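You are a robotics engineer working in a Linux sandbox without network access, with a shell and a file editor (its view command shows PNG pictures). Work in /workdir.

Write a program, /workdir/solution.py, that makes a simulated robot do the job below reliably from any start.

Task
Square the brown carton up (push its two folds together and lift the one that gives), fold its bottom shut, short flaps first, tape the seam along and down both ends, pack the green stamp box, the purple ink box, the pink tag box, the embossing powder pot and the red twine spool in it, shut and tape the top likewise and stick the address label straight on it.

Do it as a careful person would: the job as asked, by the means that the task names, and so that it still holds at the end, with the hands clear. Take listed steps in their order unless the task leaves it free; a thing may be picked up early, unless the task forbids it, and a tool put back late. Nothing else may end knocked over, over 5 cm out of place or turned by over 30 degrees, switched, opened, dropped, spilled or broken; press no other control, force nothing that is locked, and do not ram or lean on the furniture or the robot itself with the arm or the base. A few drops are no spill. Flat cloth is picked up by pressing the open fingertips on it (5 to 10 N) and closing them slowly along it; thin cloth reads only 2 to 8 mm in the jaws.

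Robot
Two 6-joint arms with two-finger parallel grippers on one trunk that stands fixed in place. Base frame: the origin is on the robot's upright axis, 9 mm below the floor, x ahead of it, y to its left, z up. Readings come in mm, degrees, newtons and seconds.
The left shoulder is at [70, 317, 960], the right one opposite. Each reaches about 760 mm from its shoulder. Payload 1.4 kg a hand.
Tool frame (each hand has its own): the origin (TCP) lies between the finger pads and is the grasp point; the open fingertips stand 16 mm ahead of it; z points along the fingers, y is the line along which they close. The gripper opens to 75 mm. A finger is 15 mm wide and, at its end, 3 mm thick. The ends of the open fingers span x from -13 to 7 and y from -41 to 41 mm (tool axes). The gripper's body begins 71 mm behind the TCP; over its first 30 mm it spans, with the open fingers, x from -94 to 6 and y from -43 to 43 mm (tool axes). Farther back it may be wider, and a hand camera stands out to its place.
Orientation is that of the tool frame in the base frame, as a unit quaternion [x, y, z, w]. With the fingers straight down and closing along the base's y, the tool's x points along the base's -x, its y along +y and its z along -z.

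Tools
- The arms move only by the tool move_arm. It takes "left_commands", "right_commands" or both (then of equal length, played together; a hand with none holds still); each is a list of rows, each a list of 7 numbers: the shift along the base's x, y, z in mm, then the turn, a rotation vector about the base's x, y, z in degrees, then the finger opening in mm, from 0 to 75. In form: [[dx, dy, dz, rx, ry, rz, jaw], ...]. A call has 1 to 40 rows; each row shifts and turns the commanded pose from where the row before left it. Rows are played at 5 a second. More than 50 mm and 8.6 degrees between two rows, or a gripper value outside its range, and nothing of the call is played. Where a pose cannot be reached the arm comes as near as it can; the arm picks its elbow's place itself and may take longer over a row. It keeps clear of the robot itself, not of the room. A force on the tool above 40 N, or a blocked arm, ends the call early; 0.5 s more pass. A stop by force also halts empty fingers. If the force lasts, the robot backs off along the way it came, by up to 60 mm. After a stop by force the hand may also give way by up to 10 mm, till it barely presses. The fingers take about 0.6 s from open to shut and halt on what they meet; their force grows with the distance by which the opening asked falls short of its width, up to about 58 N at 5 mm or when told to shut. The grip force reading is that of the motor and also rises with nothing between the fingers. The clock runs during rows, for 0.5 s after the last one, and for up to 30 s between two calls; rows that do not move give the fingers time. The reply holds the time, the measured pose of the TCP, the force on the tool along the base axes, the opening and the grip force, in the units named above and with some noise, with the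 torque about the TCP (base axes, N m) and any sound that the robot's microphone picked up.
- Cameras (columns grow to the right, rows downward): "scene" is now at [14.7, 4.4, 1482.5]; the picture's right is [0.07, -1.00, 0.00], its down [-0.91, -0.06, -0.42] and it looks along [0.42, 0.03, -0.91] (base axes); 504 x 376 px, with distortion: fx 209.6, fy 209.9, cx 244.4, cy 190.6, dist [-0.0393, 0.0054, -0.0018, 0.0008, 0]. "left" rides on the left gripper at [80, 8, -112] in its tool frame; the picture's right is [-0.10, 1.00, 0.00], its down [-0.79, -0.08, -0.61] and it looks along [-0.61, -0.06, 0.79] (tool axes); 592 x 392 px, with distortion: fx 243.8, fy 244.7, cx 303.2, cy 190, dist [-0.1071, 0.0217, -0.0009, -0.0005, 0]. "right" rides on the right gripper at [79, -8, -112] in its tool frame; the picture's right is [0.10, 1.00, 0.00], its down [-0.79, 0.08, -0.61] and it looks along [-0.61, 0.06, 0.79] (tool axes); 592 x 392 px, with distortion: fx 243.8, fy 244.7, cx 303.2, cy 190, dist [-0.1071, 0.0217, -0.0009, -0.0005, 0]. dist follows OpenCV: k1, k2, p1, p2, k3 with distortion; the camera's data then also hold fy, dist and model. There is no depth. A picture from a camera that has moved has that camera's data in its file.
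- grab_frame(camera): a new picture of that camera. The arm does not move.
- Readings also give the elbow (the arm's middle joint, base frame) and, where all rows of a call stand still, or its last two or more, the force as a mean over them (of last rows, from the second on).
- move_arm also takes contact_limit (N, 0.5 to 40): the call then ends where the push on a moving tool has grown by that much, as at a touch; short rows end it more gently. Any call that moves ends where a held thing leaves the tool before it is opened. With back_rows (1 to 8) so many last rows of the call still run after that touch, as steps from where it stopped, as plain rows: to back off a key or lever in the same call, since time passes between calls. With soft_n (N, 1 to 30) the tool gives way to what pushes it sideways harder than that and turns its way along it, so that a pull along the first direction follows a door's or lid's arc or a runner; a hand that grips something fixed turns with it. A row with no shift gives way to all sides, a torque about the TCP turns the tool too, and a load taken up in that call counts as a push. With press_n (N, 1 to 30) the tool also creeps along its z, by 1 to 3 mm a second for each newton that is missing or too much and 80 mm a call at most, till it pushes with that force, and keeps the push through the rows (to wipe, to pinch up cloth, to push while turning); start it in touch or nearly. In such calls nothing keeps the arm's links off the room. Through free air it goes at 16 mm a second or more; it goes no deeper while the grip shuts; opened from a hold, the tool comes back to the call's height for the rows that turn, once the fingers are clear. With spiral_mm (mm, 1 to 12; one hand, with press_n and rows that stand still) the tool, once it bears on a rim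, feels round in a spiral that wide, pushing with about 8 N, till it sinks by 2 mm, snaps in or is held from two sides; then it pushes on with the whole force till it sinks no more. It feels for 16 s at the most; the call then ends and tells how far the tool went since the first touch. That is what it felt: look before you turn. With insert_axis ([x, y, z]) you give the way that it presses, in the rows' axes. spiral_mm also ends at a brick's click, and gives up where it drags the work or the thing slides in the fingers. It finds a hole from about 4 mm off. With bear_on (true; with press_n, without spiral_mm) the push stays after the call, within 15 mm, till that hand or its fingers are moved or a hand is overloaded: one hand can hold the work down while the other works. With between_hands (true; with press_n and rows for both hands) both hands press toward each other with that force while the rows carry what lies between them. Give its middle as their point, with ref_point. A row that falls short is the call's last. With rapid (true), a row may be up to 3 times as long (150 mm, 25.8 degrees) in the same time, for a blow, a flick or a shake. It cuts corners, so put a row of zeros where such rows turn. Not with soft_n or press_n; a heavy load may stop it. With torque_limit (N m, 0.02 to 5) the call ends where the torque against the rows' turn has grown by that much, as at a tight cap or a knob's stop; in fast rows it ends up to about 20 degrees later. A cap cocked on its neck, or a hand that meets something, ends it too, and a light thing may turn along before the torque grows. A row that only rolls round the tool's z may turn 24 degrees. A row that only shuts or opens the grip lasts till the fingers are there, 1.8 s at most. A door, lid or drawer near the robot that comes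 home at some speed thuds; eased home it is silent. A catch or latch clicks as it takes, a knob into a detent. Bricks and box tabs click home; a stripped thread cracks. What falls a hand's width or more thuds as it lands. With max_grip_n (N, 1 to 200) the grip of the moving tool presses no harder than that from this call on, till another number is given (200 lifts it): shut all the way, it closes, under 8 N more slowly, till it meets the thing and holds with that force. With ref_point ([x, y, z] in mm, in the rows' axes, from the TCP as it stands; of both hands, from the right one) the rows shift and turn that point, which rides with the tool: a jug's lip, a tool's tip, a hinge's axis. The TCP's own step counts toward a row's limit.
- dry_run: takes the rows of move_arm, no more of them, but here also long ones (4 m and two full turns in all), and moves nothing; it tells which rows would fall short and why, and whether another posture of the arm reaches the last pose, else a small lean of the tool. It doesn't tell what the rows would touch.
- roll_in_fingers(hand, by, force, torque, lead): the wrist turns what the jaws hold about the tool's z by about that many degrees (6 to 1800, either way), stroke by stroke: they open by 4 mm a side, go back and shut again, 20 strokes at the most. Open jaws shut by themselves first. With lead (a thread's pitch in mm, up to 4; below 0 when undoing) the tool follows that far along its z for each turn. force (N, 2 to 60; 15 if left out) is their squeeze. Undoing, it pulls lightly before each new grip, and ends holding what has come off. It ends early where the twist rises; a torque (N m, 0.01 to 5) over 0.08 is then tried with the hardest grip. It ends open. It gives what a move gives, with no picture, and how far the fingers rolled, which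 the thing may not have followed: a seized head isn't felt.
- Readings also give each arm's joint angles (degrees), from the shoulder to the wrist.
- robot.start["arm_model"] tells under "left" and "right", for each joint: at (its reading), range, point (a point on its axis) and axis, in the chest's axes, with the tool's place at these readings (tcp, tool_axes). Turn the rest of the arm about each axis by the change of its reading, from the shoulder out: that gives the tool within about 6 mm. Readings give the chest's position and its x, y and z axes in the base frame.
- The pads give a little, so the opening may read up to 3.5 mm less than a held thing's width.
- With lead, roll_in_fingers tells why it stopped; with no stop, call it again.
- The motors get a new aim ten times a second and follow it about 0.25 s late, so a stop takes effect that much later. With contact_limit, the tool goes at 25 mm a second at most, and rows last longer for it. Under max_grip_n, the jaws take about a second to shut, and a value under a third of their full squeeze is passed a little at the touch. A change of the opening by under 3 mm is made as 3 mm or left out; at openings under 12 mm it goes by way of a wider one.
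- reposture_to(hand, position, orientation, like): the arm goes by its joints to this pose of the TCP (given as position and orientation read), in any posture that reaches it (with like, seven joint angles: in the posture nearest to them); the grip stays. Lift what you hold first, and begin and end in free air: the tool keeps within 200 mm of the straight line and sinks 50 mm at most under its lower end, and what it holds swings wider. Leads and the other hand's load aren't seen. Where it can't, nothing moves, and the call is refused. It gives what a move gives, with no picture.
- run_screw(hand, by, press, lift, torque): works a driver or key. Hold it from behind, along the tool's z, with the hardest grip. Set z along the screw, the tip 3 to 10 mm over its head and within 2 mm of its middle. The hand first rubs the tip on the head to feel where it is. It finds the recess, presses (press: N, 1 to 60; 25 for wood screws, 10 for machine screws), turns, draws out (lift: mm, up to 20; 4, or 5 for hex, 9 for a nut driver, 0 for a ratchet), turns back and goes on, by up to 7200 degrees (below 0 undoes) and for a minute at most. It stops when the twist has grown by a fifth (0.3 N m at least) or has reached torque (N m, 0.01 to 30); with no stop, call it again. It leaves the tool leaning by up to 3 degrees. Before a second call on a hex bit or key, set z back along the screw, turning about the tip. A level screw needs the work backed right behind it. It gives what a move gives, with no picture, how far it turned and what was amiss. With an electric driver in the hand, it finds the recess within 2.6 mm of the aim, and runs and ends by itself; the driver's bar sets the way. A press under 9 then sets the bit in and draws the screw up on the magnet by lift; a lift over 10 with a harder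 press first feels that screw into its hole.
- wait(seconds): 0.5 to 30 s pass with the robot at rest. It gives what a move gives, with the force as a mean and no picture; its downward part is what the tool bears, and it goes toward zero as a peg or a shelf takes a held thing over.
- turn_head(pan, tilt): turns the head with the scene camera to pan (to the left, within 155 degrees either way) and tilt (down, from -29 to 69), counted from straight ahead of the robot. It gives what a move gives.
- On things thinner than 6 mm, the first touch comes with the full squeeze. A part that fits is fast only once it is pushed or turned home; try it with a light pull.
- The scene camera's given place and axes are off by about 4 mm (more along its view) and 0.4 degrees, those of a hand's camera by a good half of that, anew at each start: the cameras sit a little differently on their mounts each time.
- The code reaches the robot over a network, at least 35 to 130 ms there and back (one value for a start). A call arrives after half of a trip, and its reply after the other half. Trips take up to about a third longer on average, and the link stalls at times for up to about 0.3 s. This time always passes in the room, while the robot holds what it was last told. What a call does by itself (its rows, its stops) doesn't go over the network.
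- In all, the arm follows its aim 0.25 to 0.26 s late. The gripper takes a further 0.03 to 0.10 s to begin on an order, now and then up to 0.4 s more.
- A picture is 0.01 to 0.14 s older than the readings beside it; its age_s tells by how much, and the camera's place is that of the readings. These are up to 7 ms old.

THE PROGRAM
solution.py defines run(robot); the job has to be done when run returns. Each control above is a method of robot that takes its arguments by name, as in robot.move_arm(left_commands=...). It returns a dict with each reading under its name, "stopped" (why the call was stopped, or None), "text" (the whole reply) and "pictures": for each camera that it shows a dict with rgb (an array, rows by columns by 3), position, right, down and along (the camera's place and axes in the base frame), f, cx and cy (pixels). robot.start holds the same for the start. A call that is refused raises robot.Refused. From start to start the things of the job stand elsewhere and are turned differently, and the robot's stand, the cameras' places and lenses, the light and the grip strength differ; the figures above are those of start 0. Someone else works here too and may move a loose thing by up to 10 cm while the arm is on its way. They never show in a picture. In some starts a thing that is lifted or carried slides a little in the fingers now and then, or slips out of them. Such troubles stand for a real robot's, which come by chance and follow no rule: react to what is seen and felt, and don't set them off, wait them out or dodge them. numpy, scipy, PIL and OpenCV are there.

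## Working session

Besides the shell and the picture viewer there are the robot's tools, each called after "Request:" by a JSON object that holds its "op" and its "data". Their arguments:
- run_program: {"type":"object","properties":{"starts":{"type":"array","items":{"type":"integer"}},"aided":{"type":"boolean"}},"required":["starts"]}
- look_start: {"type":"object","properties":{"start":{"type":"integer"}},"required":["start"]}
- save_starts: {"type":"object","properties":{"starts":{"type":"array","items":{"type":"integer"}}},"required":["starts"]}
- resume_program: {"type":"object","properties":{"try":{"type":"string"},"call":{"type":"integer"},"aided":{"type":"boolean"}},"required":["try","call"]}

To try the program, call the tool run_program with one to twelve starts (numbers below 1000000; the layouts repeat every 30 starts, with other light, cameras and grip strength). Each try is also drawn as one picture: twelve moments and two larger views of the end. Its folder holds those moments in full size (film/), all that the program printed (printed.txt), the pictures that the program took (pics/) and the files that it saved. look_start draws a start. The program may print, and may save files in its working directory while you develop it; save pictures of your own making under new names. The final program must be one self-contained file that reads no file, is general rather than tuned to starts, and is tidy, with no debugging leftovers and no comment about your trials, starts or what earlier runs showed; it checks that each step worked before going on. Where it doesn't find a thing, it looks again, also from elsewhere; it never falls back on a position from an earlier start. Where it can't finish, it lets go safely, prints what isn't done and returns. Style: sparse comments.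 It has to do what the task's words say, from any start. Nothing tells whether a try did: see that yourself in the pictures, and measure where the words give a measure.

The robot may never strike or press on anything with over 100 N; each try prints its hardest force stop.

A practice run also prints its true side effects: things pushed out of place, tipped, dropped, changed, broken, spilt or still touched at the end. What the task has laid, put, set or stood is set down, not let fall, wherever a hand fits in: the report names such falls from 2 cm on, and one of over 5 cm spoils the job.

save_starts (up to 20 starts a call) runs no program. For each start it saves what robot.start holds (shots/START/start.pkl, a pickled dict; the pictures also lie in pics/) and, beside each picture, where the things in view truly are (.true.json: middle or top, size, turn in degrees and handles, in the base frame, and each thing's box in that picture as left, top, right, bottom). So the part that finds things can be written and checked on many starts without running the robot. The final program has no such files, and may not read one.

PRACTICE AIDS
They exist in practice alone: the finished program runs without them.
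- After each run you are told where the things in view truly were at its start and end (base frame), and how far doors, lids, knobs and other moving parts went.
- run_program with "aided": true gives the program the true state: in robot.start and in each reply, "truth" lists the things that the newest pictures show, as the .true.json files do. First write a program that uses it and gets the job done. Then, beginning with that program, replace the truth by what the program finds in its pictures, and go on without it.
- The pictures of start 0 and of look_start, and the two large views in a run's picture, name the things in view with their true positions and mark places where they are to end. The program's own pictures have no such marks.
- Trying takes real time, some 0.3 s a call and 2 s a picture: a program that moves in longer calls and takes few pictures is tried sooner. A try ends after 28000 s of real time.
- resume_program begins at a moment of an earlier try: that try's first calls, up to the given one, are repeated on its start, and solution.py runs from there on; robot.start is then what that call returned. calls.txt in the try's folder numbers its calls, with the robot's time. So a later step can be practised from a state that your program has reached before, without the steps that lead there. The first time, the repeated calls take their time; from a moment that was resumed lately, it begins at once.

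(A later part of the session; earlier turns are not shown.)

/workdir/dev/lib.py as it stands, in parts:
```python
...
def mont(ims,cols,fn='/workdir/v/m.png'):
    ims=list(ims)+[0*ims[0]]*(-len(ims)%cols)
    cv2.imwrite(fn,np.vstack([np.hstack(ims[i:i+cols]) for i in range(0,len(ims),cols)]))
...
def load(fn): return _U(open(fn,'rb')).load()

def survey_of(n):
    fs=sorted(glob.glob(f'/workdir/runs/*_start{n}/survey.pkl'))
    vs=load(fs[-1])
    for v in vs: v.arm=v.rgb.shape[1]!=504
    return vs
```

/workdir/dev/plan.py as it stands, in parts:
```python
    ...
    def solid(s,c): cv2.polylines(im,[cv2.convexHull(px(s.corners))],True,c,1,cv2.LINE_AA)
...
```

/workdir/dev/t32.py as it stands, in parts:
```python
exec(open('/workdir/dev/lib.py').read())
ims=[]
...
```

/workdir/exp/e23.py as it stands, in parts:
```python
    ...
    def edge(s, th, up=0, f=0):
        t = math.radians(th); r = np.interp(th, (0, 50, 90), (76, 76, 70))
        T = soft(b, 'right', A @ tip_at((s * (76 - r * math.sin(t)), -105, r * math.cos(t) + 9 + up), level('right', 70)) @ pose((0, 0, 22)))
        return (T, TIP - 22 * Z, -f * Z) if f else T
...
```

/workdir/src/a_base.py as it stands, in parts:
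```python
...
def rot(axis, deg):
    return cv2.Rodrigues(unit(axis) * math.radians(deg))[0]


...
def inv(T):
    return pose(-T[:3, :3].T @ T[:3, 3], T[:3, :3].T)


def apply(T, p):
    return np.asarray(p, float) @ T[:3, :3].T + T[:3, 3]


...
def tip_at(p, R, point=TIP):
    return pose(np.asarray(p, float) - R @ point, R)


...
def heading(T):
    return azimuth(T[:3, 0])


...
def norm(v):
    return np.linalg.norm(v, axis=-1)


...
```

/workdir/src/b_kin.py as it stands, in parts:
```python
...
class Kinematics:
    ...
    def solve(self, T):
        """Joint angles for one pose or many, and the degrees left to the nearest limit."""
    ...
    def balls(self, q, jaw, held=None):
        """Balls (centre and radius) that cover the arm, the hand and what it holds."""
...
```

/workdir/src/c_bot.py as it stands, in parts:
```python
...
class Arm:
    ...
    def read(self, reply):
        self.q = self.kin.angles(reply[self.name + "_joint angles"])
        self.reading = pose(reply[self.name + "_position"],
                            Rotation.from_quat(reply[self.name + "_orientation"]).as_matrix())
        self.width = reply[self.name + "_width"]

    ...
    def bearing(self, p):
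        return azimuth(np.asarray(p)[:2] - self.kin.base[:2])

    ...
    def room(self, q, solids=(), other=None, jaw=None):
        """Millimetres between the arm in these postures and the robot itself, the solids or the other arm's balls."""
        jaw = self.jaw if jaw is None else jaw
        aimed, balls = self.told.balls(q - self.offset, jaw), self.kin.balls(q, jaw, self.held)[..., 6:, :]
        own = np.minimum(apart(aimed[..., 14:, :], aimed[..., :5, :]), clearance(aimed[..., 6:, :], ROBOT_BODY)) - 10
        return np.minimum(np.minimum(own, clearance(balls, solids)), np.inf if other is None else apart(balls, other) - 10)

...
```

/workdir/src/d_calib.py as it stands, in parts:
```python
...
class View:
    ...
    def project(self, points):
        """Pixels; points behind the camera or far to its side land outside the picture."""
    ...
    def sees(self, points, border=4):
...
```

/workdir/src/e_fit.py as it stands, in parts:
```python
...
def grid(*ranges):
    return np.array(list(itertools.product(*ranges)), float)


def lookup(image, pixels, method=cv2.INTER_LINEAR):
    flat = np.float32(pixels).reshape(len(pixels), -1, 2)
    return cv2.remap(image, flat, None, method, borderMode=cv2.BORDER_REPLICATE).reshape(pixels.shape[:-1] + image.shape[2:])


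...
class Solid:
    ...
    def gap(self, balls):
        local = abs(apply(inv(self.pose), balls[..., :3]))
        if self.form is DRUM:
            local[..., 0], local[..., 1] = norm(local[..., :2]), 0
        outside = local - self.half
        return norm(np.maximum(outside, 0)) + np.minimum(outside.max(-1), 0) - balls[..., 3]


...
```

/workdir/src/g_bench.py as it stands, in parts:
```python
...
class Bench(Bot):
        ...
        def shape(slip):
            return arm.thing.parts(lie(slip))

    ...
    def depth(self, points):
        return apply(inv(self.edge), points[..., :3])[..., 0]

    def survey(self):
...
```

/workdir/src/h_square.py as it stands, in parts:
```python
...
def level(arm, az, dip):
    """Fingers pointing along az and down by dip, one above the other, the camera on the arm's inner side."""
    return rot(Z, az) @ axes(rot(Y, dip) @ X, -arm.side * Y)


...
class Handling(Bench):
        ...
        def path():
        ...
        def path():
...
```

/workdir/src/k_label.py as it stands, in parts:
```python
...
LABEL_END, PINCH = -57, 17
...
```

View /workdir/v/m.png

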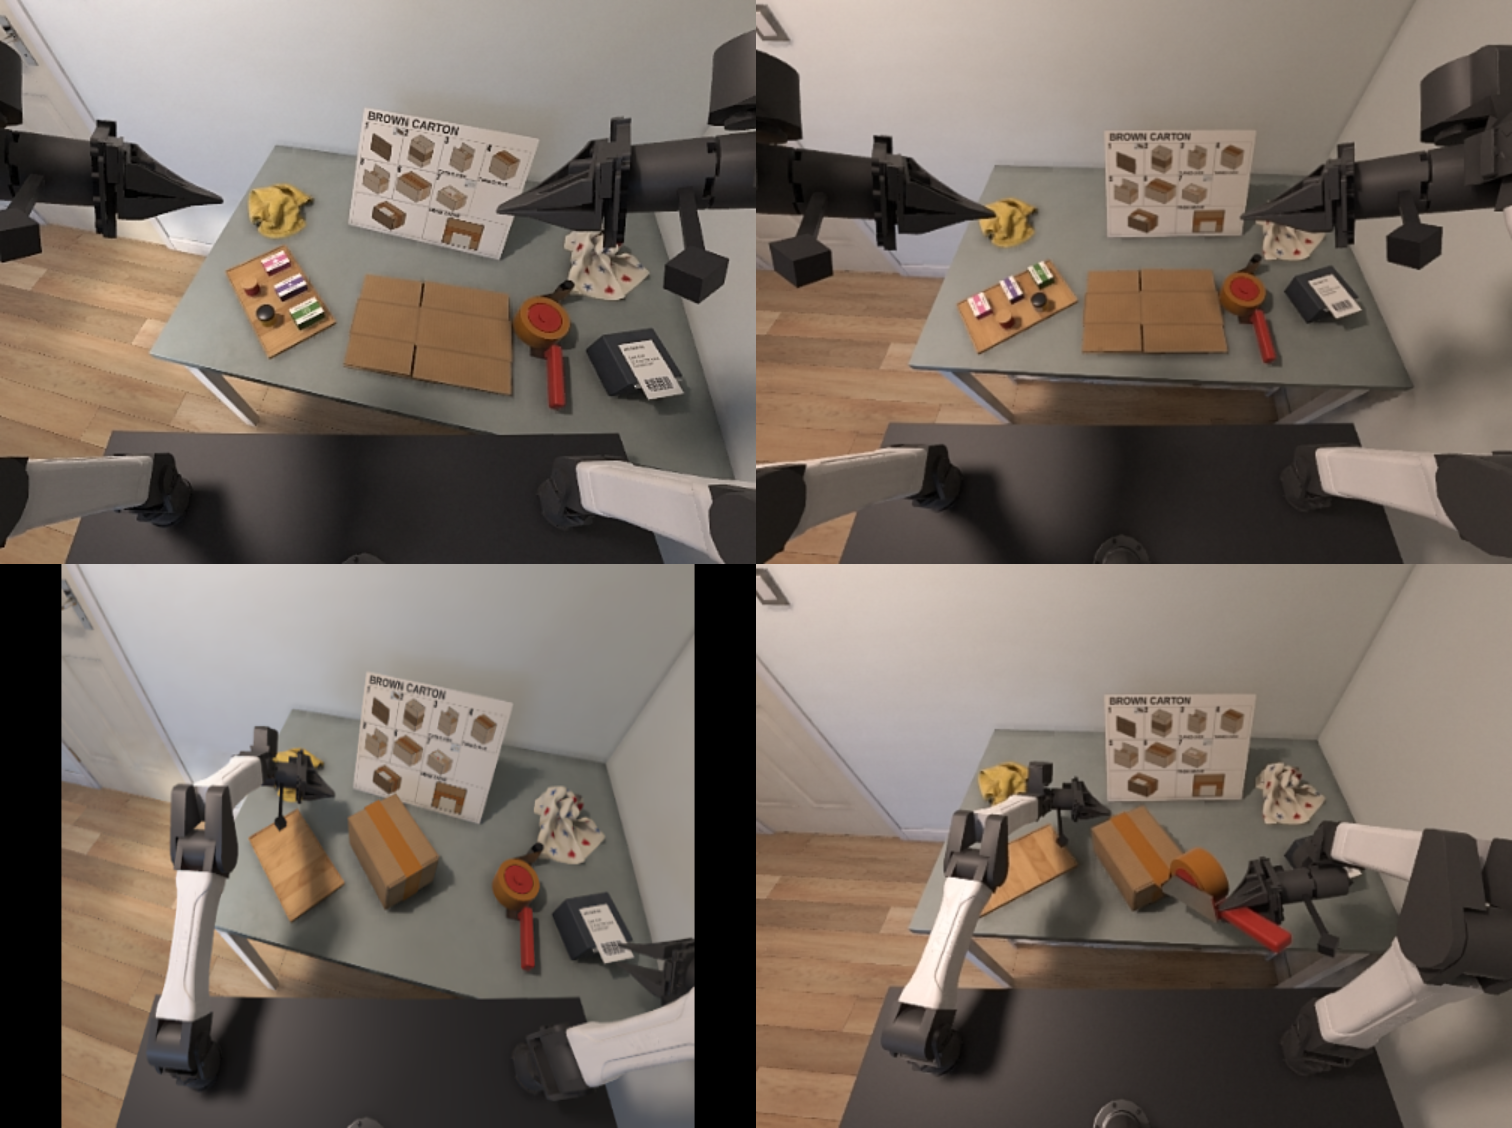

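```bash
cd /workdir && cat > dev/t40.py <<'EOF'
exec(open('/workdir/dev/lib.py').read())
log=snap=lambda *a:None
ims=[]
for d in sorted(glob.glob('/workdir/runs/06[02]_*')):
    job=load(d+'/state1.pkl')[0]; n=d.split('start')[-1]; r=job.right; F=job.feeder.frame
    out=[]
    for delta in (0,15,30,45):
        T=np.array([F@tip_at((LABEL_END+a,0,u),level(r,0,dip)@rot(Y,-delta)) for a,u,dip in ((-15,80,48),(-15,0,48),(17,0,44))])
        q,m=r.kin.solve(T); B=r.kin.balls(q,30)
        out.append('%d:w%d s%d m%d'%(delta,job.fixed[-1].gap(B).min(),r.room(q,job.gun.solids,jaw=30).min(),m.min()))
    print(n,apply(inv(job.edge),F[:3,3])[:2].round(),round(heading(F)-heading(job.edge)),round(heading(F)-r.bearing(F[:3,3])),*out,sep=' | ')
    v=[v for v in load(d+'/survey.pkl') if v.rgb.shape[1]==504][-1]
    y0=apply(inv(job.edge),F[:3,3])[1]
    P=apply(job.edge,grid(np.arange(640,-60,-4),y0+np.arange(100,-340,-2),[0])).reshape(175,220,3)
    im=np.ascontiguousarray(lookup(v.rgb,v.project(P))[...,::-1]); im[::4,130]=(0,0,255); im[::8,150]=(255,0,0); cv2.putText(im,n,(2,15),0,.5,(0,0,0),1); ims.append(im)
mont(ims,6)
EOF
OMP_NUM_THREADS=1 python3 dev/t40.py
```

```text
31 | [ 170. -353.] | 12 | 22 | 0:w15 s142 m48 | 15:w59 s105 m37 | 30:w86 s70 m31 | 45:w113 s37 m29
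32 | [ 234. -470.] | 13 | 31 | 0:w-5 s71 m41 | 15:w51 s83 m27 | 30:w82 s66 m16 | 45:w109 s48 m11
37 | [ 191. -214.] | -3 | -3 | 0:w68 s103 m29 | 15:w97 s83 m23 | 30:w123 s60 m15 | 45:w125 s37 m1
48 | [ 211. -536.] | 1 | 35 | 0:w18 s28 m37 | 15:w77 s18 m21 | 30:w117 s38 m9 | 45:w144 s22 m0
49 | [ 197. -318.] | -17 | -14 | 0:w95 s44 m2 | 15:w102 s45 m-1 | 30:w116 s51 m-24 | 45:w149 s33 m-51
52 | [ 163. -385.] | -6 | 8 | 0:w72 s114 m27 | 15:w101 s86 m21 | 30:w128 s60 m21 | 45:w155 s33 m19
27 | [ 162. -545.] | 21 | 57 | 0:w-50 s71 m34 | 15:w-2 s32 m33 | 30:w55 s1 m16 | 45:w88 s2 m3
28 | [ 199. -531.] | 20 | 48 | 0:w-37 s138 m46 | 15:w14 s121 m49 | 30:w64 s87 m33 | 45:w89 s52 m22
29 | [ 209. -335.] | 16 | 26 | 0:w-2 s131 m37 | 15:w48 s97 m24 | 30:w75 s64 m16 | 45:w101 s33 m12
30 | [  12. -275.] | -11 | 2 | 0:w84 s139 m24 | 15:w111 s104 m22 | 30:w138 s70 m20 | 45:w164 s38 m7
33 | [ 215. -431.] | 1 | 13 | 0:w52 s112 m25 | 15:w90 s94 m17 | 30:w117 s64 m15 | 45:w144 s34 m17
34 | [ 218. -420.] | 13 | 32 | 0:w-10 s73 m29 | 15:w46 s78 m14 | 30:w83 s56 m2 | 45:w109 s34 m-3
35 | [ 206. -449.] | 14 | 35 | 0:w-6 s135 m52 | 15:w49 s99 m43 | 30:w80 s66 m31 | 45:w107 s34 m24
36 | [ 207. -288.] | -1 | 1 | 0:w64 s110 m34 | 15:w93 s84 m28 | 30:w120 s59 m20 | 45:w144 s29 m9
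61 | [ 163. -352.] | 11 | 22 | 0:w16 s142 m43 | 15:w60 s105 m32 | 30:w87 s70 m25 | 45:w114 s38 m23
67 | [ 191. -212.] | -2 | -3 | 0:w67 s103 m29 | 15:w96 s83 m23 | 30:w118 s60 m14 | 45:w120 s37 m1
```

View /workdir/v/m.png

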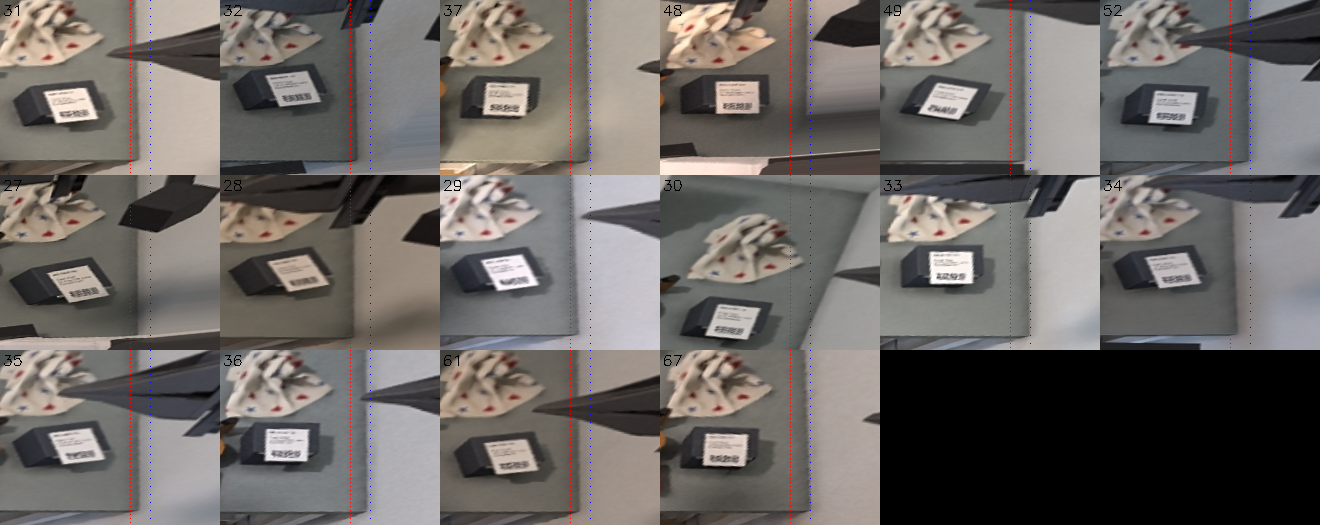

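```bash
cd /workdir && cat > dev/t41.py <<'EOF'
exec(open('/workdir/dev/lib.py').read())
log=snap=lambda *a:None
d='/workdir/runs/062_start30'; job=load(d+'/state1.pkl')[0]; views=survey_of(30)
print(job.edge[:3,3],heading(job.edge))
def best_for(thing, count):
    corners = np.vstack([solid.corners for solid in thing.solids])
    return sorted(views, key=lambda v: v.sees(corners) @ ((corners - v.eye)[:, 2] / norm(corners - v.eye) ** 2))[:count]
ims=[]
for v in [v for v in views if not v.arm]+best_for(job.flat,3):
    im=np.ascontiguousarray(v.rgb[...,::-1])
    for u in v.project(apply(job.edge,grid([0],range(-280,420,20),[0]))): cv2.circle(im,tuple(u.astype(int)),1,(0,0,255),-1)
    ims.append(cv2.resize(im,(504,376)))
for f in sorted(glob.glob('/workdir/runs/062_start33/pics/*_scene.png')):
    if 288<int(os.path.basename(f)[:3])<300: print(f); ims.append(cv2.imread(f))
mont(ims[:6],3)
EOF
OMP_NUM_THREADS=1 python3 dev/t41.py; sed -n 283,291p runs/062_start33/calls.txt; ls runs/062_start33/film
```

```text
[434.    0.  739.1] 19.5
/workdir/runs/062_start33/pics/293_scene.png
/workdir/runs/062_start33/pics/298_scene.png
283 529.5 s move_arm
284 529.5 s grab_frame
285 531.5 s move_arm
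286 533.5 s move_arm
287 543.1 s move_arm
288 544.7 s move_arm
289 547.3 s move_arm
290 547.4 s grab_frame
291 547.5 s grab_frame
00_0s.png
01_106s.png
02_233s.png
03_317s.png
04_387s.png
05_452s.png
06_518s.png
07_555s.png
08_578s.png
09_594s.png
10_617s.png
11_633s.png
```

View /workdir/v/m.png

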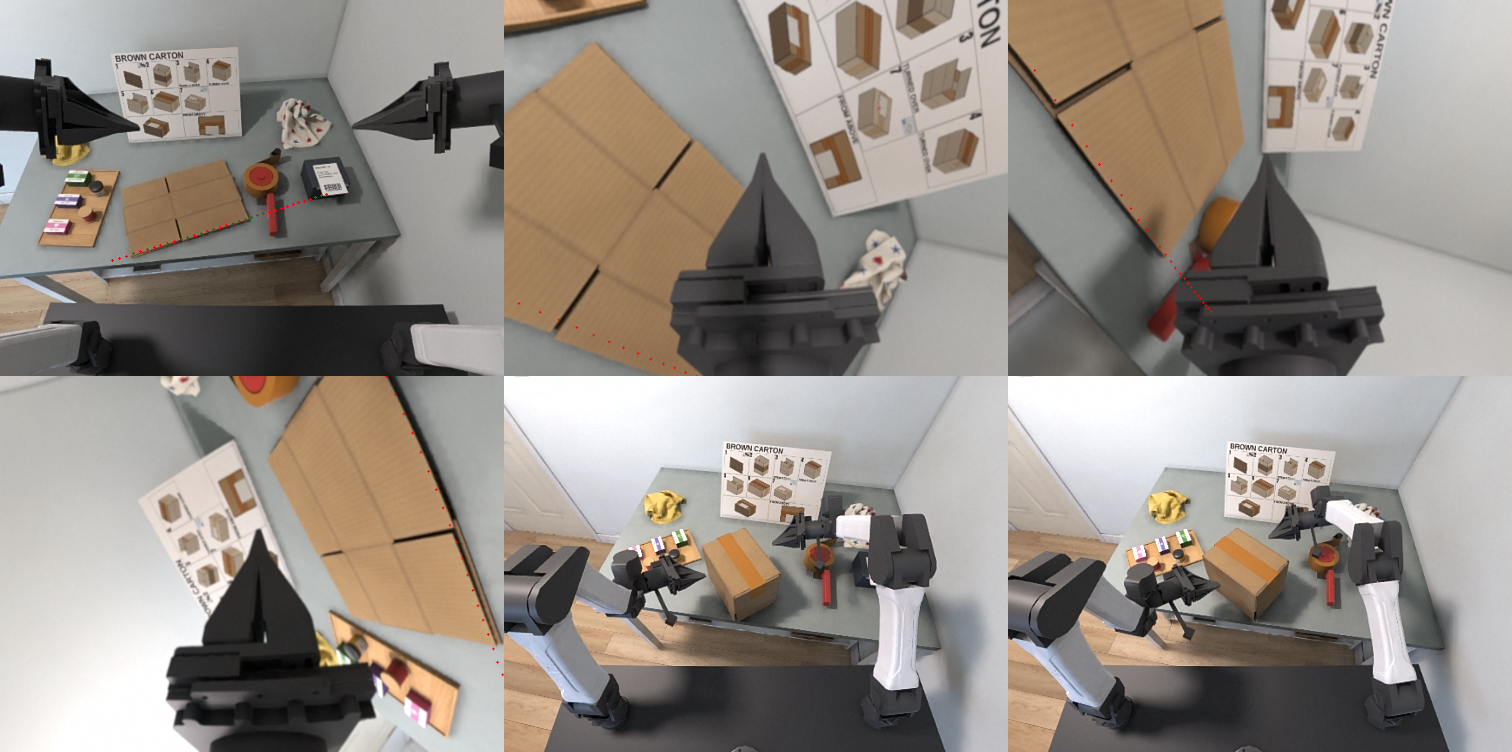

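```bash
cd /workdir && cat > dev/t42.py <<'EOF'
exec(open('/workdir/dev/lib.py').read())
d='/workdir/runs/062_start30'; job=load(d+'/state1.pkl')[0]; views=survey_of(30)
def best_for(thing, count):
    corners = np.vstack([solid.corners for solid in thing.solids])
    return sorted(views, key=lambda v: v.sees(corners) @ ((corners - v.eye)[:, 2] / norm(corners - v.eye) ** 2))[:count]
v=best_for(job.flat,3)[0]; im=v.rgb[...,::-1]
M=cv2.getRotationMatrix2D((440,150),62,3.0); M[:,2]+=(300-440,260-150)
a=cv2.warpAffine(np.ascontiguousarray(im),M,(600,520),flags=cv2.INTER_CUBIC)
fs=sorted(glob.glob('/workdir/runs/062_start33/pics/*_scene.png'))
b=load('/workdir/runs/062_start33/f292_carton.pkl')[2][0].rgb[...,::-1]
cv2.imwrite('/workdir/v/m.png',np.hstack([a,cv2.resize(b,(697,520))]))
EOF
OMP_NUM_THREADS=1 python3 dev/t42.py
```

```text
(no output)
```

View /workdir/v/m.png

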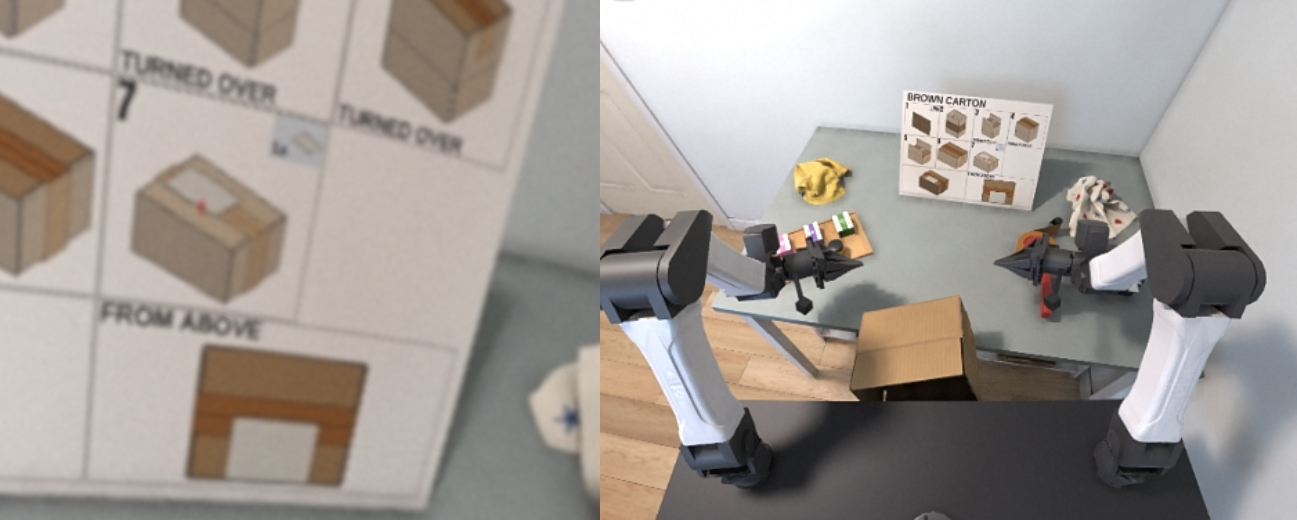

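```bash
cd /workdir && sed -n '1,/def turn_over/p' src/i_tape.py; OMP_NUM_THREADS=1 python3 -c "
exec(open('dev/lib.py').read())
for d in sorted(glob.glob('runs/06[02]*/state5.pkl')):
    j=load(d)[0]; print(d[14:16],j.depth(apply(j.station,grid([-126],(-106,106),[0]))).round(),end=' ')
"; grep -A3 -m1 "held thing" runs/062_start35/log.txt | cut -c1-600
```

```text
# ---------------------------------------------------------------- taping

ROLLER, ROLLER_RADIUS = vec(234.5, -32.5, 0), 12
GUN_GRASP = pose((48, 0, -4), rot(Y, -35) @ DOWN)
STEEP_GRASP = pose((20, 0, 7), rot(Y, 18) @ DOWN)
END = HALF_LENGTH + BOARD / 2
TAIL = 58


def gun_at(along, up, pitch):
    return tip_at((along, 0, up), rot(Y, pitch) @ rot(X, 90), ROLLER)


def holder_at(arm, across, up):
    return tip_at((-74, across, up), level(arm, -90, 28))


def brace_at(arm, out):
    return tip_at((END + 1 + out, 0, -25), level(arm, -112, 14))


def taped(view, F, seam):
    """Whether the picture is more strongly coloured along the seam than on the bare card beside it."""
    points = apply(F, seam[:, None] + grid([0], (-12, 12, -48, 48), [0]))
    gain = lookup(view.colours.strength, view.project(points)) @ vec(1, 1, -1, -1) / 2
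    seen = view.sees(points).all(1)
    log("  taped", seen.mean(), 100 * gain[seen])
    return np.sum(gain[seen] > 0.15) >= 0.7 * seen.sum()


class Taping(Handling):
    gun_home, gun_rests = None, True

    def along(self):
        """The frame on the carton's top whose x runs along the seam, away from the right arm."""
        F = self.carton.frame
        F[2, 3] = self.carton.rim
        return F if abs(wrap(heading(F) - self.right.bearing(F[:3, 3]))) < 90 else turned(F, 180)

    def lift_gun(self):
        def grasp():
            return GUN_GRASP if right.room(right.kin.solve(gun.frame @ GUN_GRASP)[0]) > 2 else STEEP_GRASP

        right, gun = self.right, self.gun
        self.approach(gun, lambda: {right: shifted(gun.frame @ grasp(), 95 * Z)}, "scene", right, jaw=56)
        if self.gun_home is None or self.gun_rests and norm((gun.frame - self.gun_home)[:2, 3]) > 20:
            self.gun_home = gun.frame
        T, self.gun_rests = gun.frame @ grasp(), False
        self.go(right, shifted(T, 45 * Z), speed=20)
        self.settle(right, times=1)
        if not (self.go(right, T, speed=10) and 16 < self.grip(right, 0, max_grip_n=200) < 25):
            self.grip(right, 56)
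            self.go(right, shifted(T, 95 * Z), speed=16)
            raise Failed("the tape gun cannot be gripped")
        right.hold(gun, grasp(), ROLLER, (vec(105, 10, 0), 4))
        self.go(right, T, shifted(T, 110 * Z), speed=16)

    def take_gun(self):
        """Where the handle lies too near the robot for the working grasp, the gun is first shifted a little."""
        right = self.right
        if not right.thing:
            self.lift_gun()
        if norm(turn_between(right.grasp, GUN_GRASP)) > 14:
            steps = grid(range(0, 100, 4), range(-20, 21, 10), [0], range(-22, 23, 2))
            places = self.gun_home @ frame(*(steps + (95, 0, 0, 0)).T) @ pose(-95 * X)
            cost = 4 * lack(right.room(right.kin.solve(places @ GUN_GRASP)[0]), 12) + norm(steps / (20, 20, 1, 14)) ** 2
            self.gun_home = places[(cost + lack(clearance(carried(places @ right.grasp, right.held), self.obstacles()), 5)).argmin()]
            log("  shift gun", steps[cost.argmin()], cost.min())
            self.put_gun()
            raise Failed("the tape gun cannot be held for taping")

    def put_gun(self):
        right = self.right
        self.reach({right: shifted(self.gun_home @ right.grasp, 90 * Z)})
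        self.gauge(right, "scene", right)
        T = self.gun_home @ right.grasp
        self.go(right, shifted(T, 18 * Z), speed=18)
        self.go(right, shifted(T, -3 * Z), speed=5)
        self.gun.values = vec(*self.gun_home[:3, 3], heading(self.gun_home))
        right.release()
        self.gun_rests = True
        self.go(right, T)
        self.grip(right, 56)
        self.go(right, shifted(T, 110 * Z), speed=22)

    def roller(self, F, along, up, pitch, force=NO_FORCE):
        return F @ gun_at(along, up, pitch) @ self.right.grasp, F[:3, :3] @ force

    def tape_top(self, start):
        """Rolls tape from this point of the seam to its near end; the left hand keeps loose flaps down meanwhile."""
        def hover():
            F = self.along()
            return {right: self.roller(F, start, 120 if loose else 70, 42)[0],
                    left: F @ (holder_at(left, -42, 90) if loose else shifted(brace_at(left, 40), 30 * Z))}

        (left, right), loose = self.arms, self.carton.flaps[1::2].min() < 62
        self.approach(self.carton, hover, "scene", left)
        self.gauge(right, "scene", right)
        F = self.along()
        if loose:
            self.go(left, F @ holder_at(left, -42, 60), (F @ holder_at(left, -42, 25), -3 * Z),
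                    (F @ holder_at(left, -30, 3), -8 * Z), speed=9)
            log("  holder", apply(inv(F), left.tip))
        self.go(right, self.roller(F, start, 36, 42), speed=18)
        self.settle(right, times=1)
        self.go(right, self.roller(F, start, ROLLER_RADIUS, 42, -4 * Z),
                *[self.roller(F, u, ROLLER_RADIUS, 42, -11 * Z) for u in (start, start - 30)], speed=5)
        log("  tack", apply(inv(F), right.tip), self.heard)
        if loose:
            self.go(left, F @ holder_at(left, -30, 8), F @ holder_at(left, 0, 20), F @ holder_at(left, 130, 40), speed=25)
        self.go(right, *[self.roller(F, u, ROLLER_RADIUS, 38, -8 * Z) for u in (start - 45, 8 - END)], speed=8)
        log("  end", apply(inv(F), right.tip))
        self.go(right, *[self.roller(F, 8 - END, up, 38) for up in (ROLLER_RADIUS, 24)], self.roller(F, -END - 28, 18, 35), speed=10)
        self.carton.flaps[:] = 89

    def tape_end(self):
        """Rolls the tape down the near wall, which the left hand backs, till it is heard to unwind; then tilts the blade onto it."""
        def press(*stages):
            self.move({right: [self.roller(track, wall, up, pitch, push * X) for up, pitch, push in stages],
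                       left: [(F @ brace_at(left, 0), -push * (F[:3, 0] + 0.35 * Z)) for _, _, push in stages]}, 4, 3)
            log("  wall", stages[-1], apply(inv(F), right.tip), apply(inv(F), left.tip), self.heard)

        (left, right), F, wall = self.arms, self.along(), -END - ROLLER_RADIUS
        self.reach({left: F @ brace_at(left, 30), right: self.roller(F, wall - 16, 10, 33)[0]})
        for aside in -2, -13, 9:
            self.carton.fit(self.look("scene"), 60, 10)
            self.gauge(right, "scene")
            F = self.along()
            track, self.heard = F @ pose(aside * Y), ""
            self.move({left: [F @ brace_at(left, 4)], right: [self.roller(track, wall - 9, -25, 30)]}, 10)
            self.settle(right, times=1)
            press((-25, 30, 0), (-25, 30, 2), (-25, 30, 7), (-8, 30, 7), (-TAIL, 30, 7))
            if self.heard.count("rip") > 1:
                break
            press((-TAIL, 30, 0))
            self.move({left: [F @ brace_at(left, 15)], right: [self.roller(track, wall - 12, up, 30) for up in (-TAIL, -15)]}, 10)
        else:
            self.go(right, self.roller(track, wall - 9, -TAIL, 32), speed=10)
        press((-TAIL, 32, 5), (-TAIL, 56, 5), (-TAIL, 56, 0))
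        self.move({left: [F @ brace_at(left, 30), F @ shifted(brace_at(left, 40), vec(0, 90, 70))],
                   right: [self.roller(F, wall - 25, 5 - TAIL, 50), self.roller(F, wall - 15, 50, 45)]}, 18)

    def tape(self):
        """Two strips overlap on the seam; each ends down one wall, so the carton is turned round between them."""
        (left, right), carton = self.arms, self.carton
        poses = [(right, gun_at(*at) @ GUN_GRASP) for at in ((92, 36, 42), (-140, 10, 33), (-136, -TAIL, 30), (-125, -TAIL, 56))]
        poses += [(left, T) for T in (holder_at(left, -42, 3), brace_at(left, 5))]
        place = self.best_place(poses, right.bearing(self.station[:3, 3]) - 9)
        for first in True, False:
            yaw = carton.values[3]
            self.face(yaw + wrap(heading(place) - yaw, 180) - 180 * (not first), place[:3, 3], (14, 5))
            self.insist(self.tape_strip, first)
            self.insist(self.return_gun)

    def tape_strip(self, first):
        right = self.right
        self.take_gun()
        self.tape_top(END - 16 if first else -50)
        self.tape_end()
        self.reach({right: shifted(self.gun_home @ right.grasp, 90 * Z)})
        self.find(self.carton, "scene", self.left, loose=(1, 3))
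        F, (view,) = self.along(), self.look("scene")
        top, wall = grid(range(-95, 80 if first else 96, 10), [0], [2]), grid([-END], [0], range(-45, -10, 5))
        if not (taped(view, F, top) and taped(view, F, wall)):
            raise Failed("the tape does not stick")

    def return_gun(self):
        if not self.right.thing:
            self.lift_gun()
        self.put_gun()

    def turn_over(self):
31 [-2.  8.] 32 [70. 26.] 48 [143. 134.] 49 [142. 113.] 52 [27. 36.] 27 [139. 123.] 28 [21. 22.] 33 [ 19. -17.] 34 [127. 127.] 35 [35. 62.] 36 [ 2. -3.] 61 [-4.  7.] 386 t720   !! {'stopped': 'stopped in row 6 (left hand): the held thing left the tool; the commanded pose is now the measured one', 'stopped in row 6 (left hand)': 'the held thing left the tool; the commanded pose is now the measured one'}
387 t725   TROUBLE the green stamp box slipped out of the fingers
390 t732   fit green stamp box NO 0.06 [436.3 -36.2 745.5 -68.7] d [0 0 0 0] [([533.0, 425.0, 763.0], -70.0)]
397 t740   fit green stamp box NO 0.04 [436.3 -36.2 745.5 -68.7] d [0 0 0 0] [([533.0, 425.0, 763.0], -70.0)]
```

```bash
cd /workdir && python3 - <<'EOF'
import cv2,glob,numpy as np
fs=[f for k in ('green','purple','pink','embossing','red') for f in sorted(glob.glob(f'/workdir/runs/062_start35/f*_{k}.jpg'))[1:2]]
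print(fs)
ims=[cv2.resize(cv2.imread(f)[:,:800],(520,260)) for f in fs]; ims.append(ims[0]*0)
cv2.imwrite('/workdir/v/m.png',np.vstack([np.hstack(ims[i:i+2]) for i in (0,2,4)]))
EOF
```

```text
['/workdir/runs/062_start35/f380_green.jpg', '/workdir/runs/062_start35/f308_purple.jpg', '/workdir/runs/062_start35/f326_pink.jpg', '/workdir/runs/062_start35/f344_embossing.jpg', '/workdir/runs/062_start35/f362_red.jpg']
```

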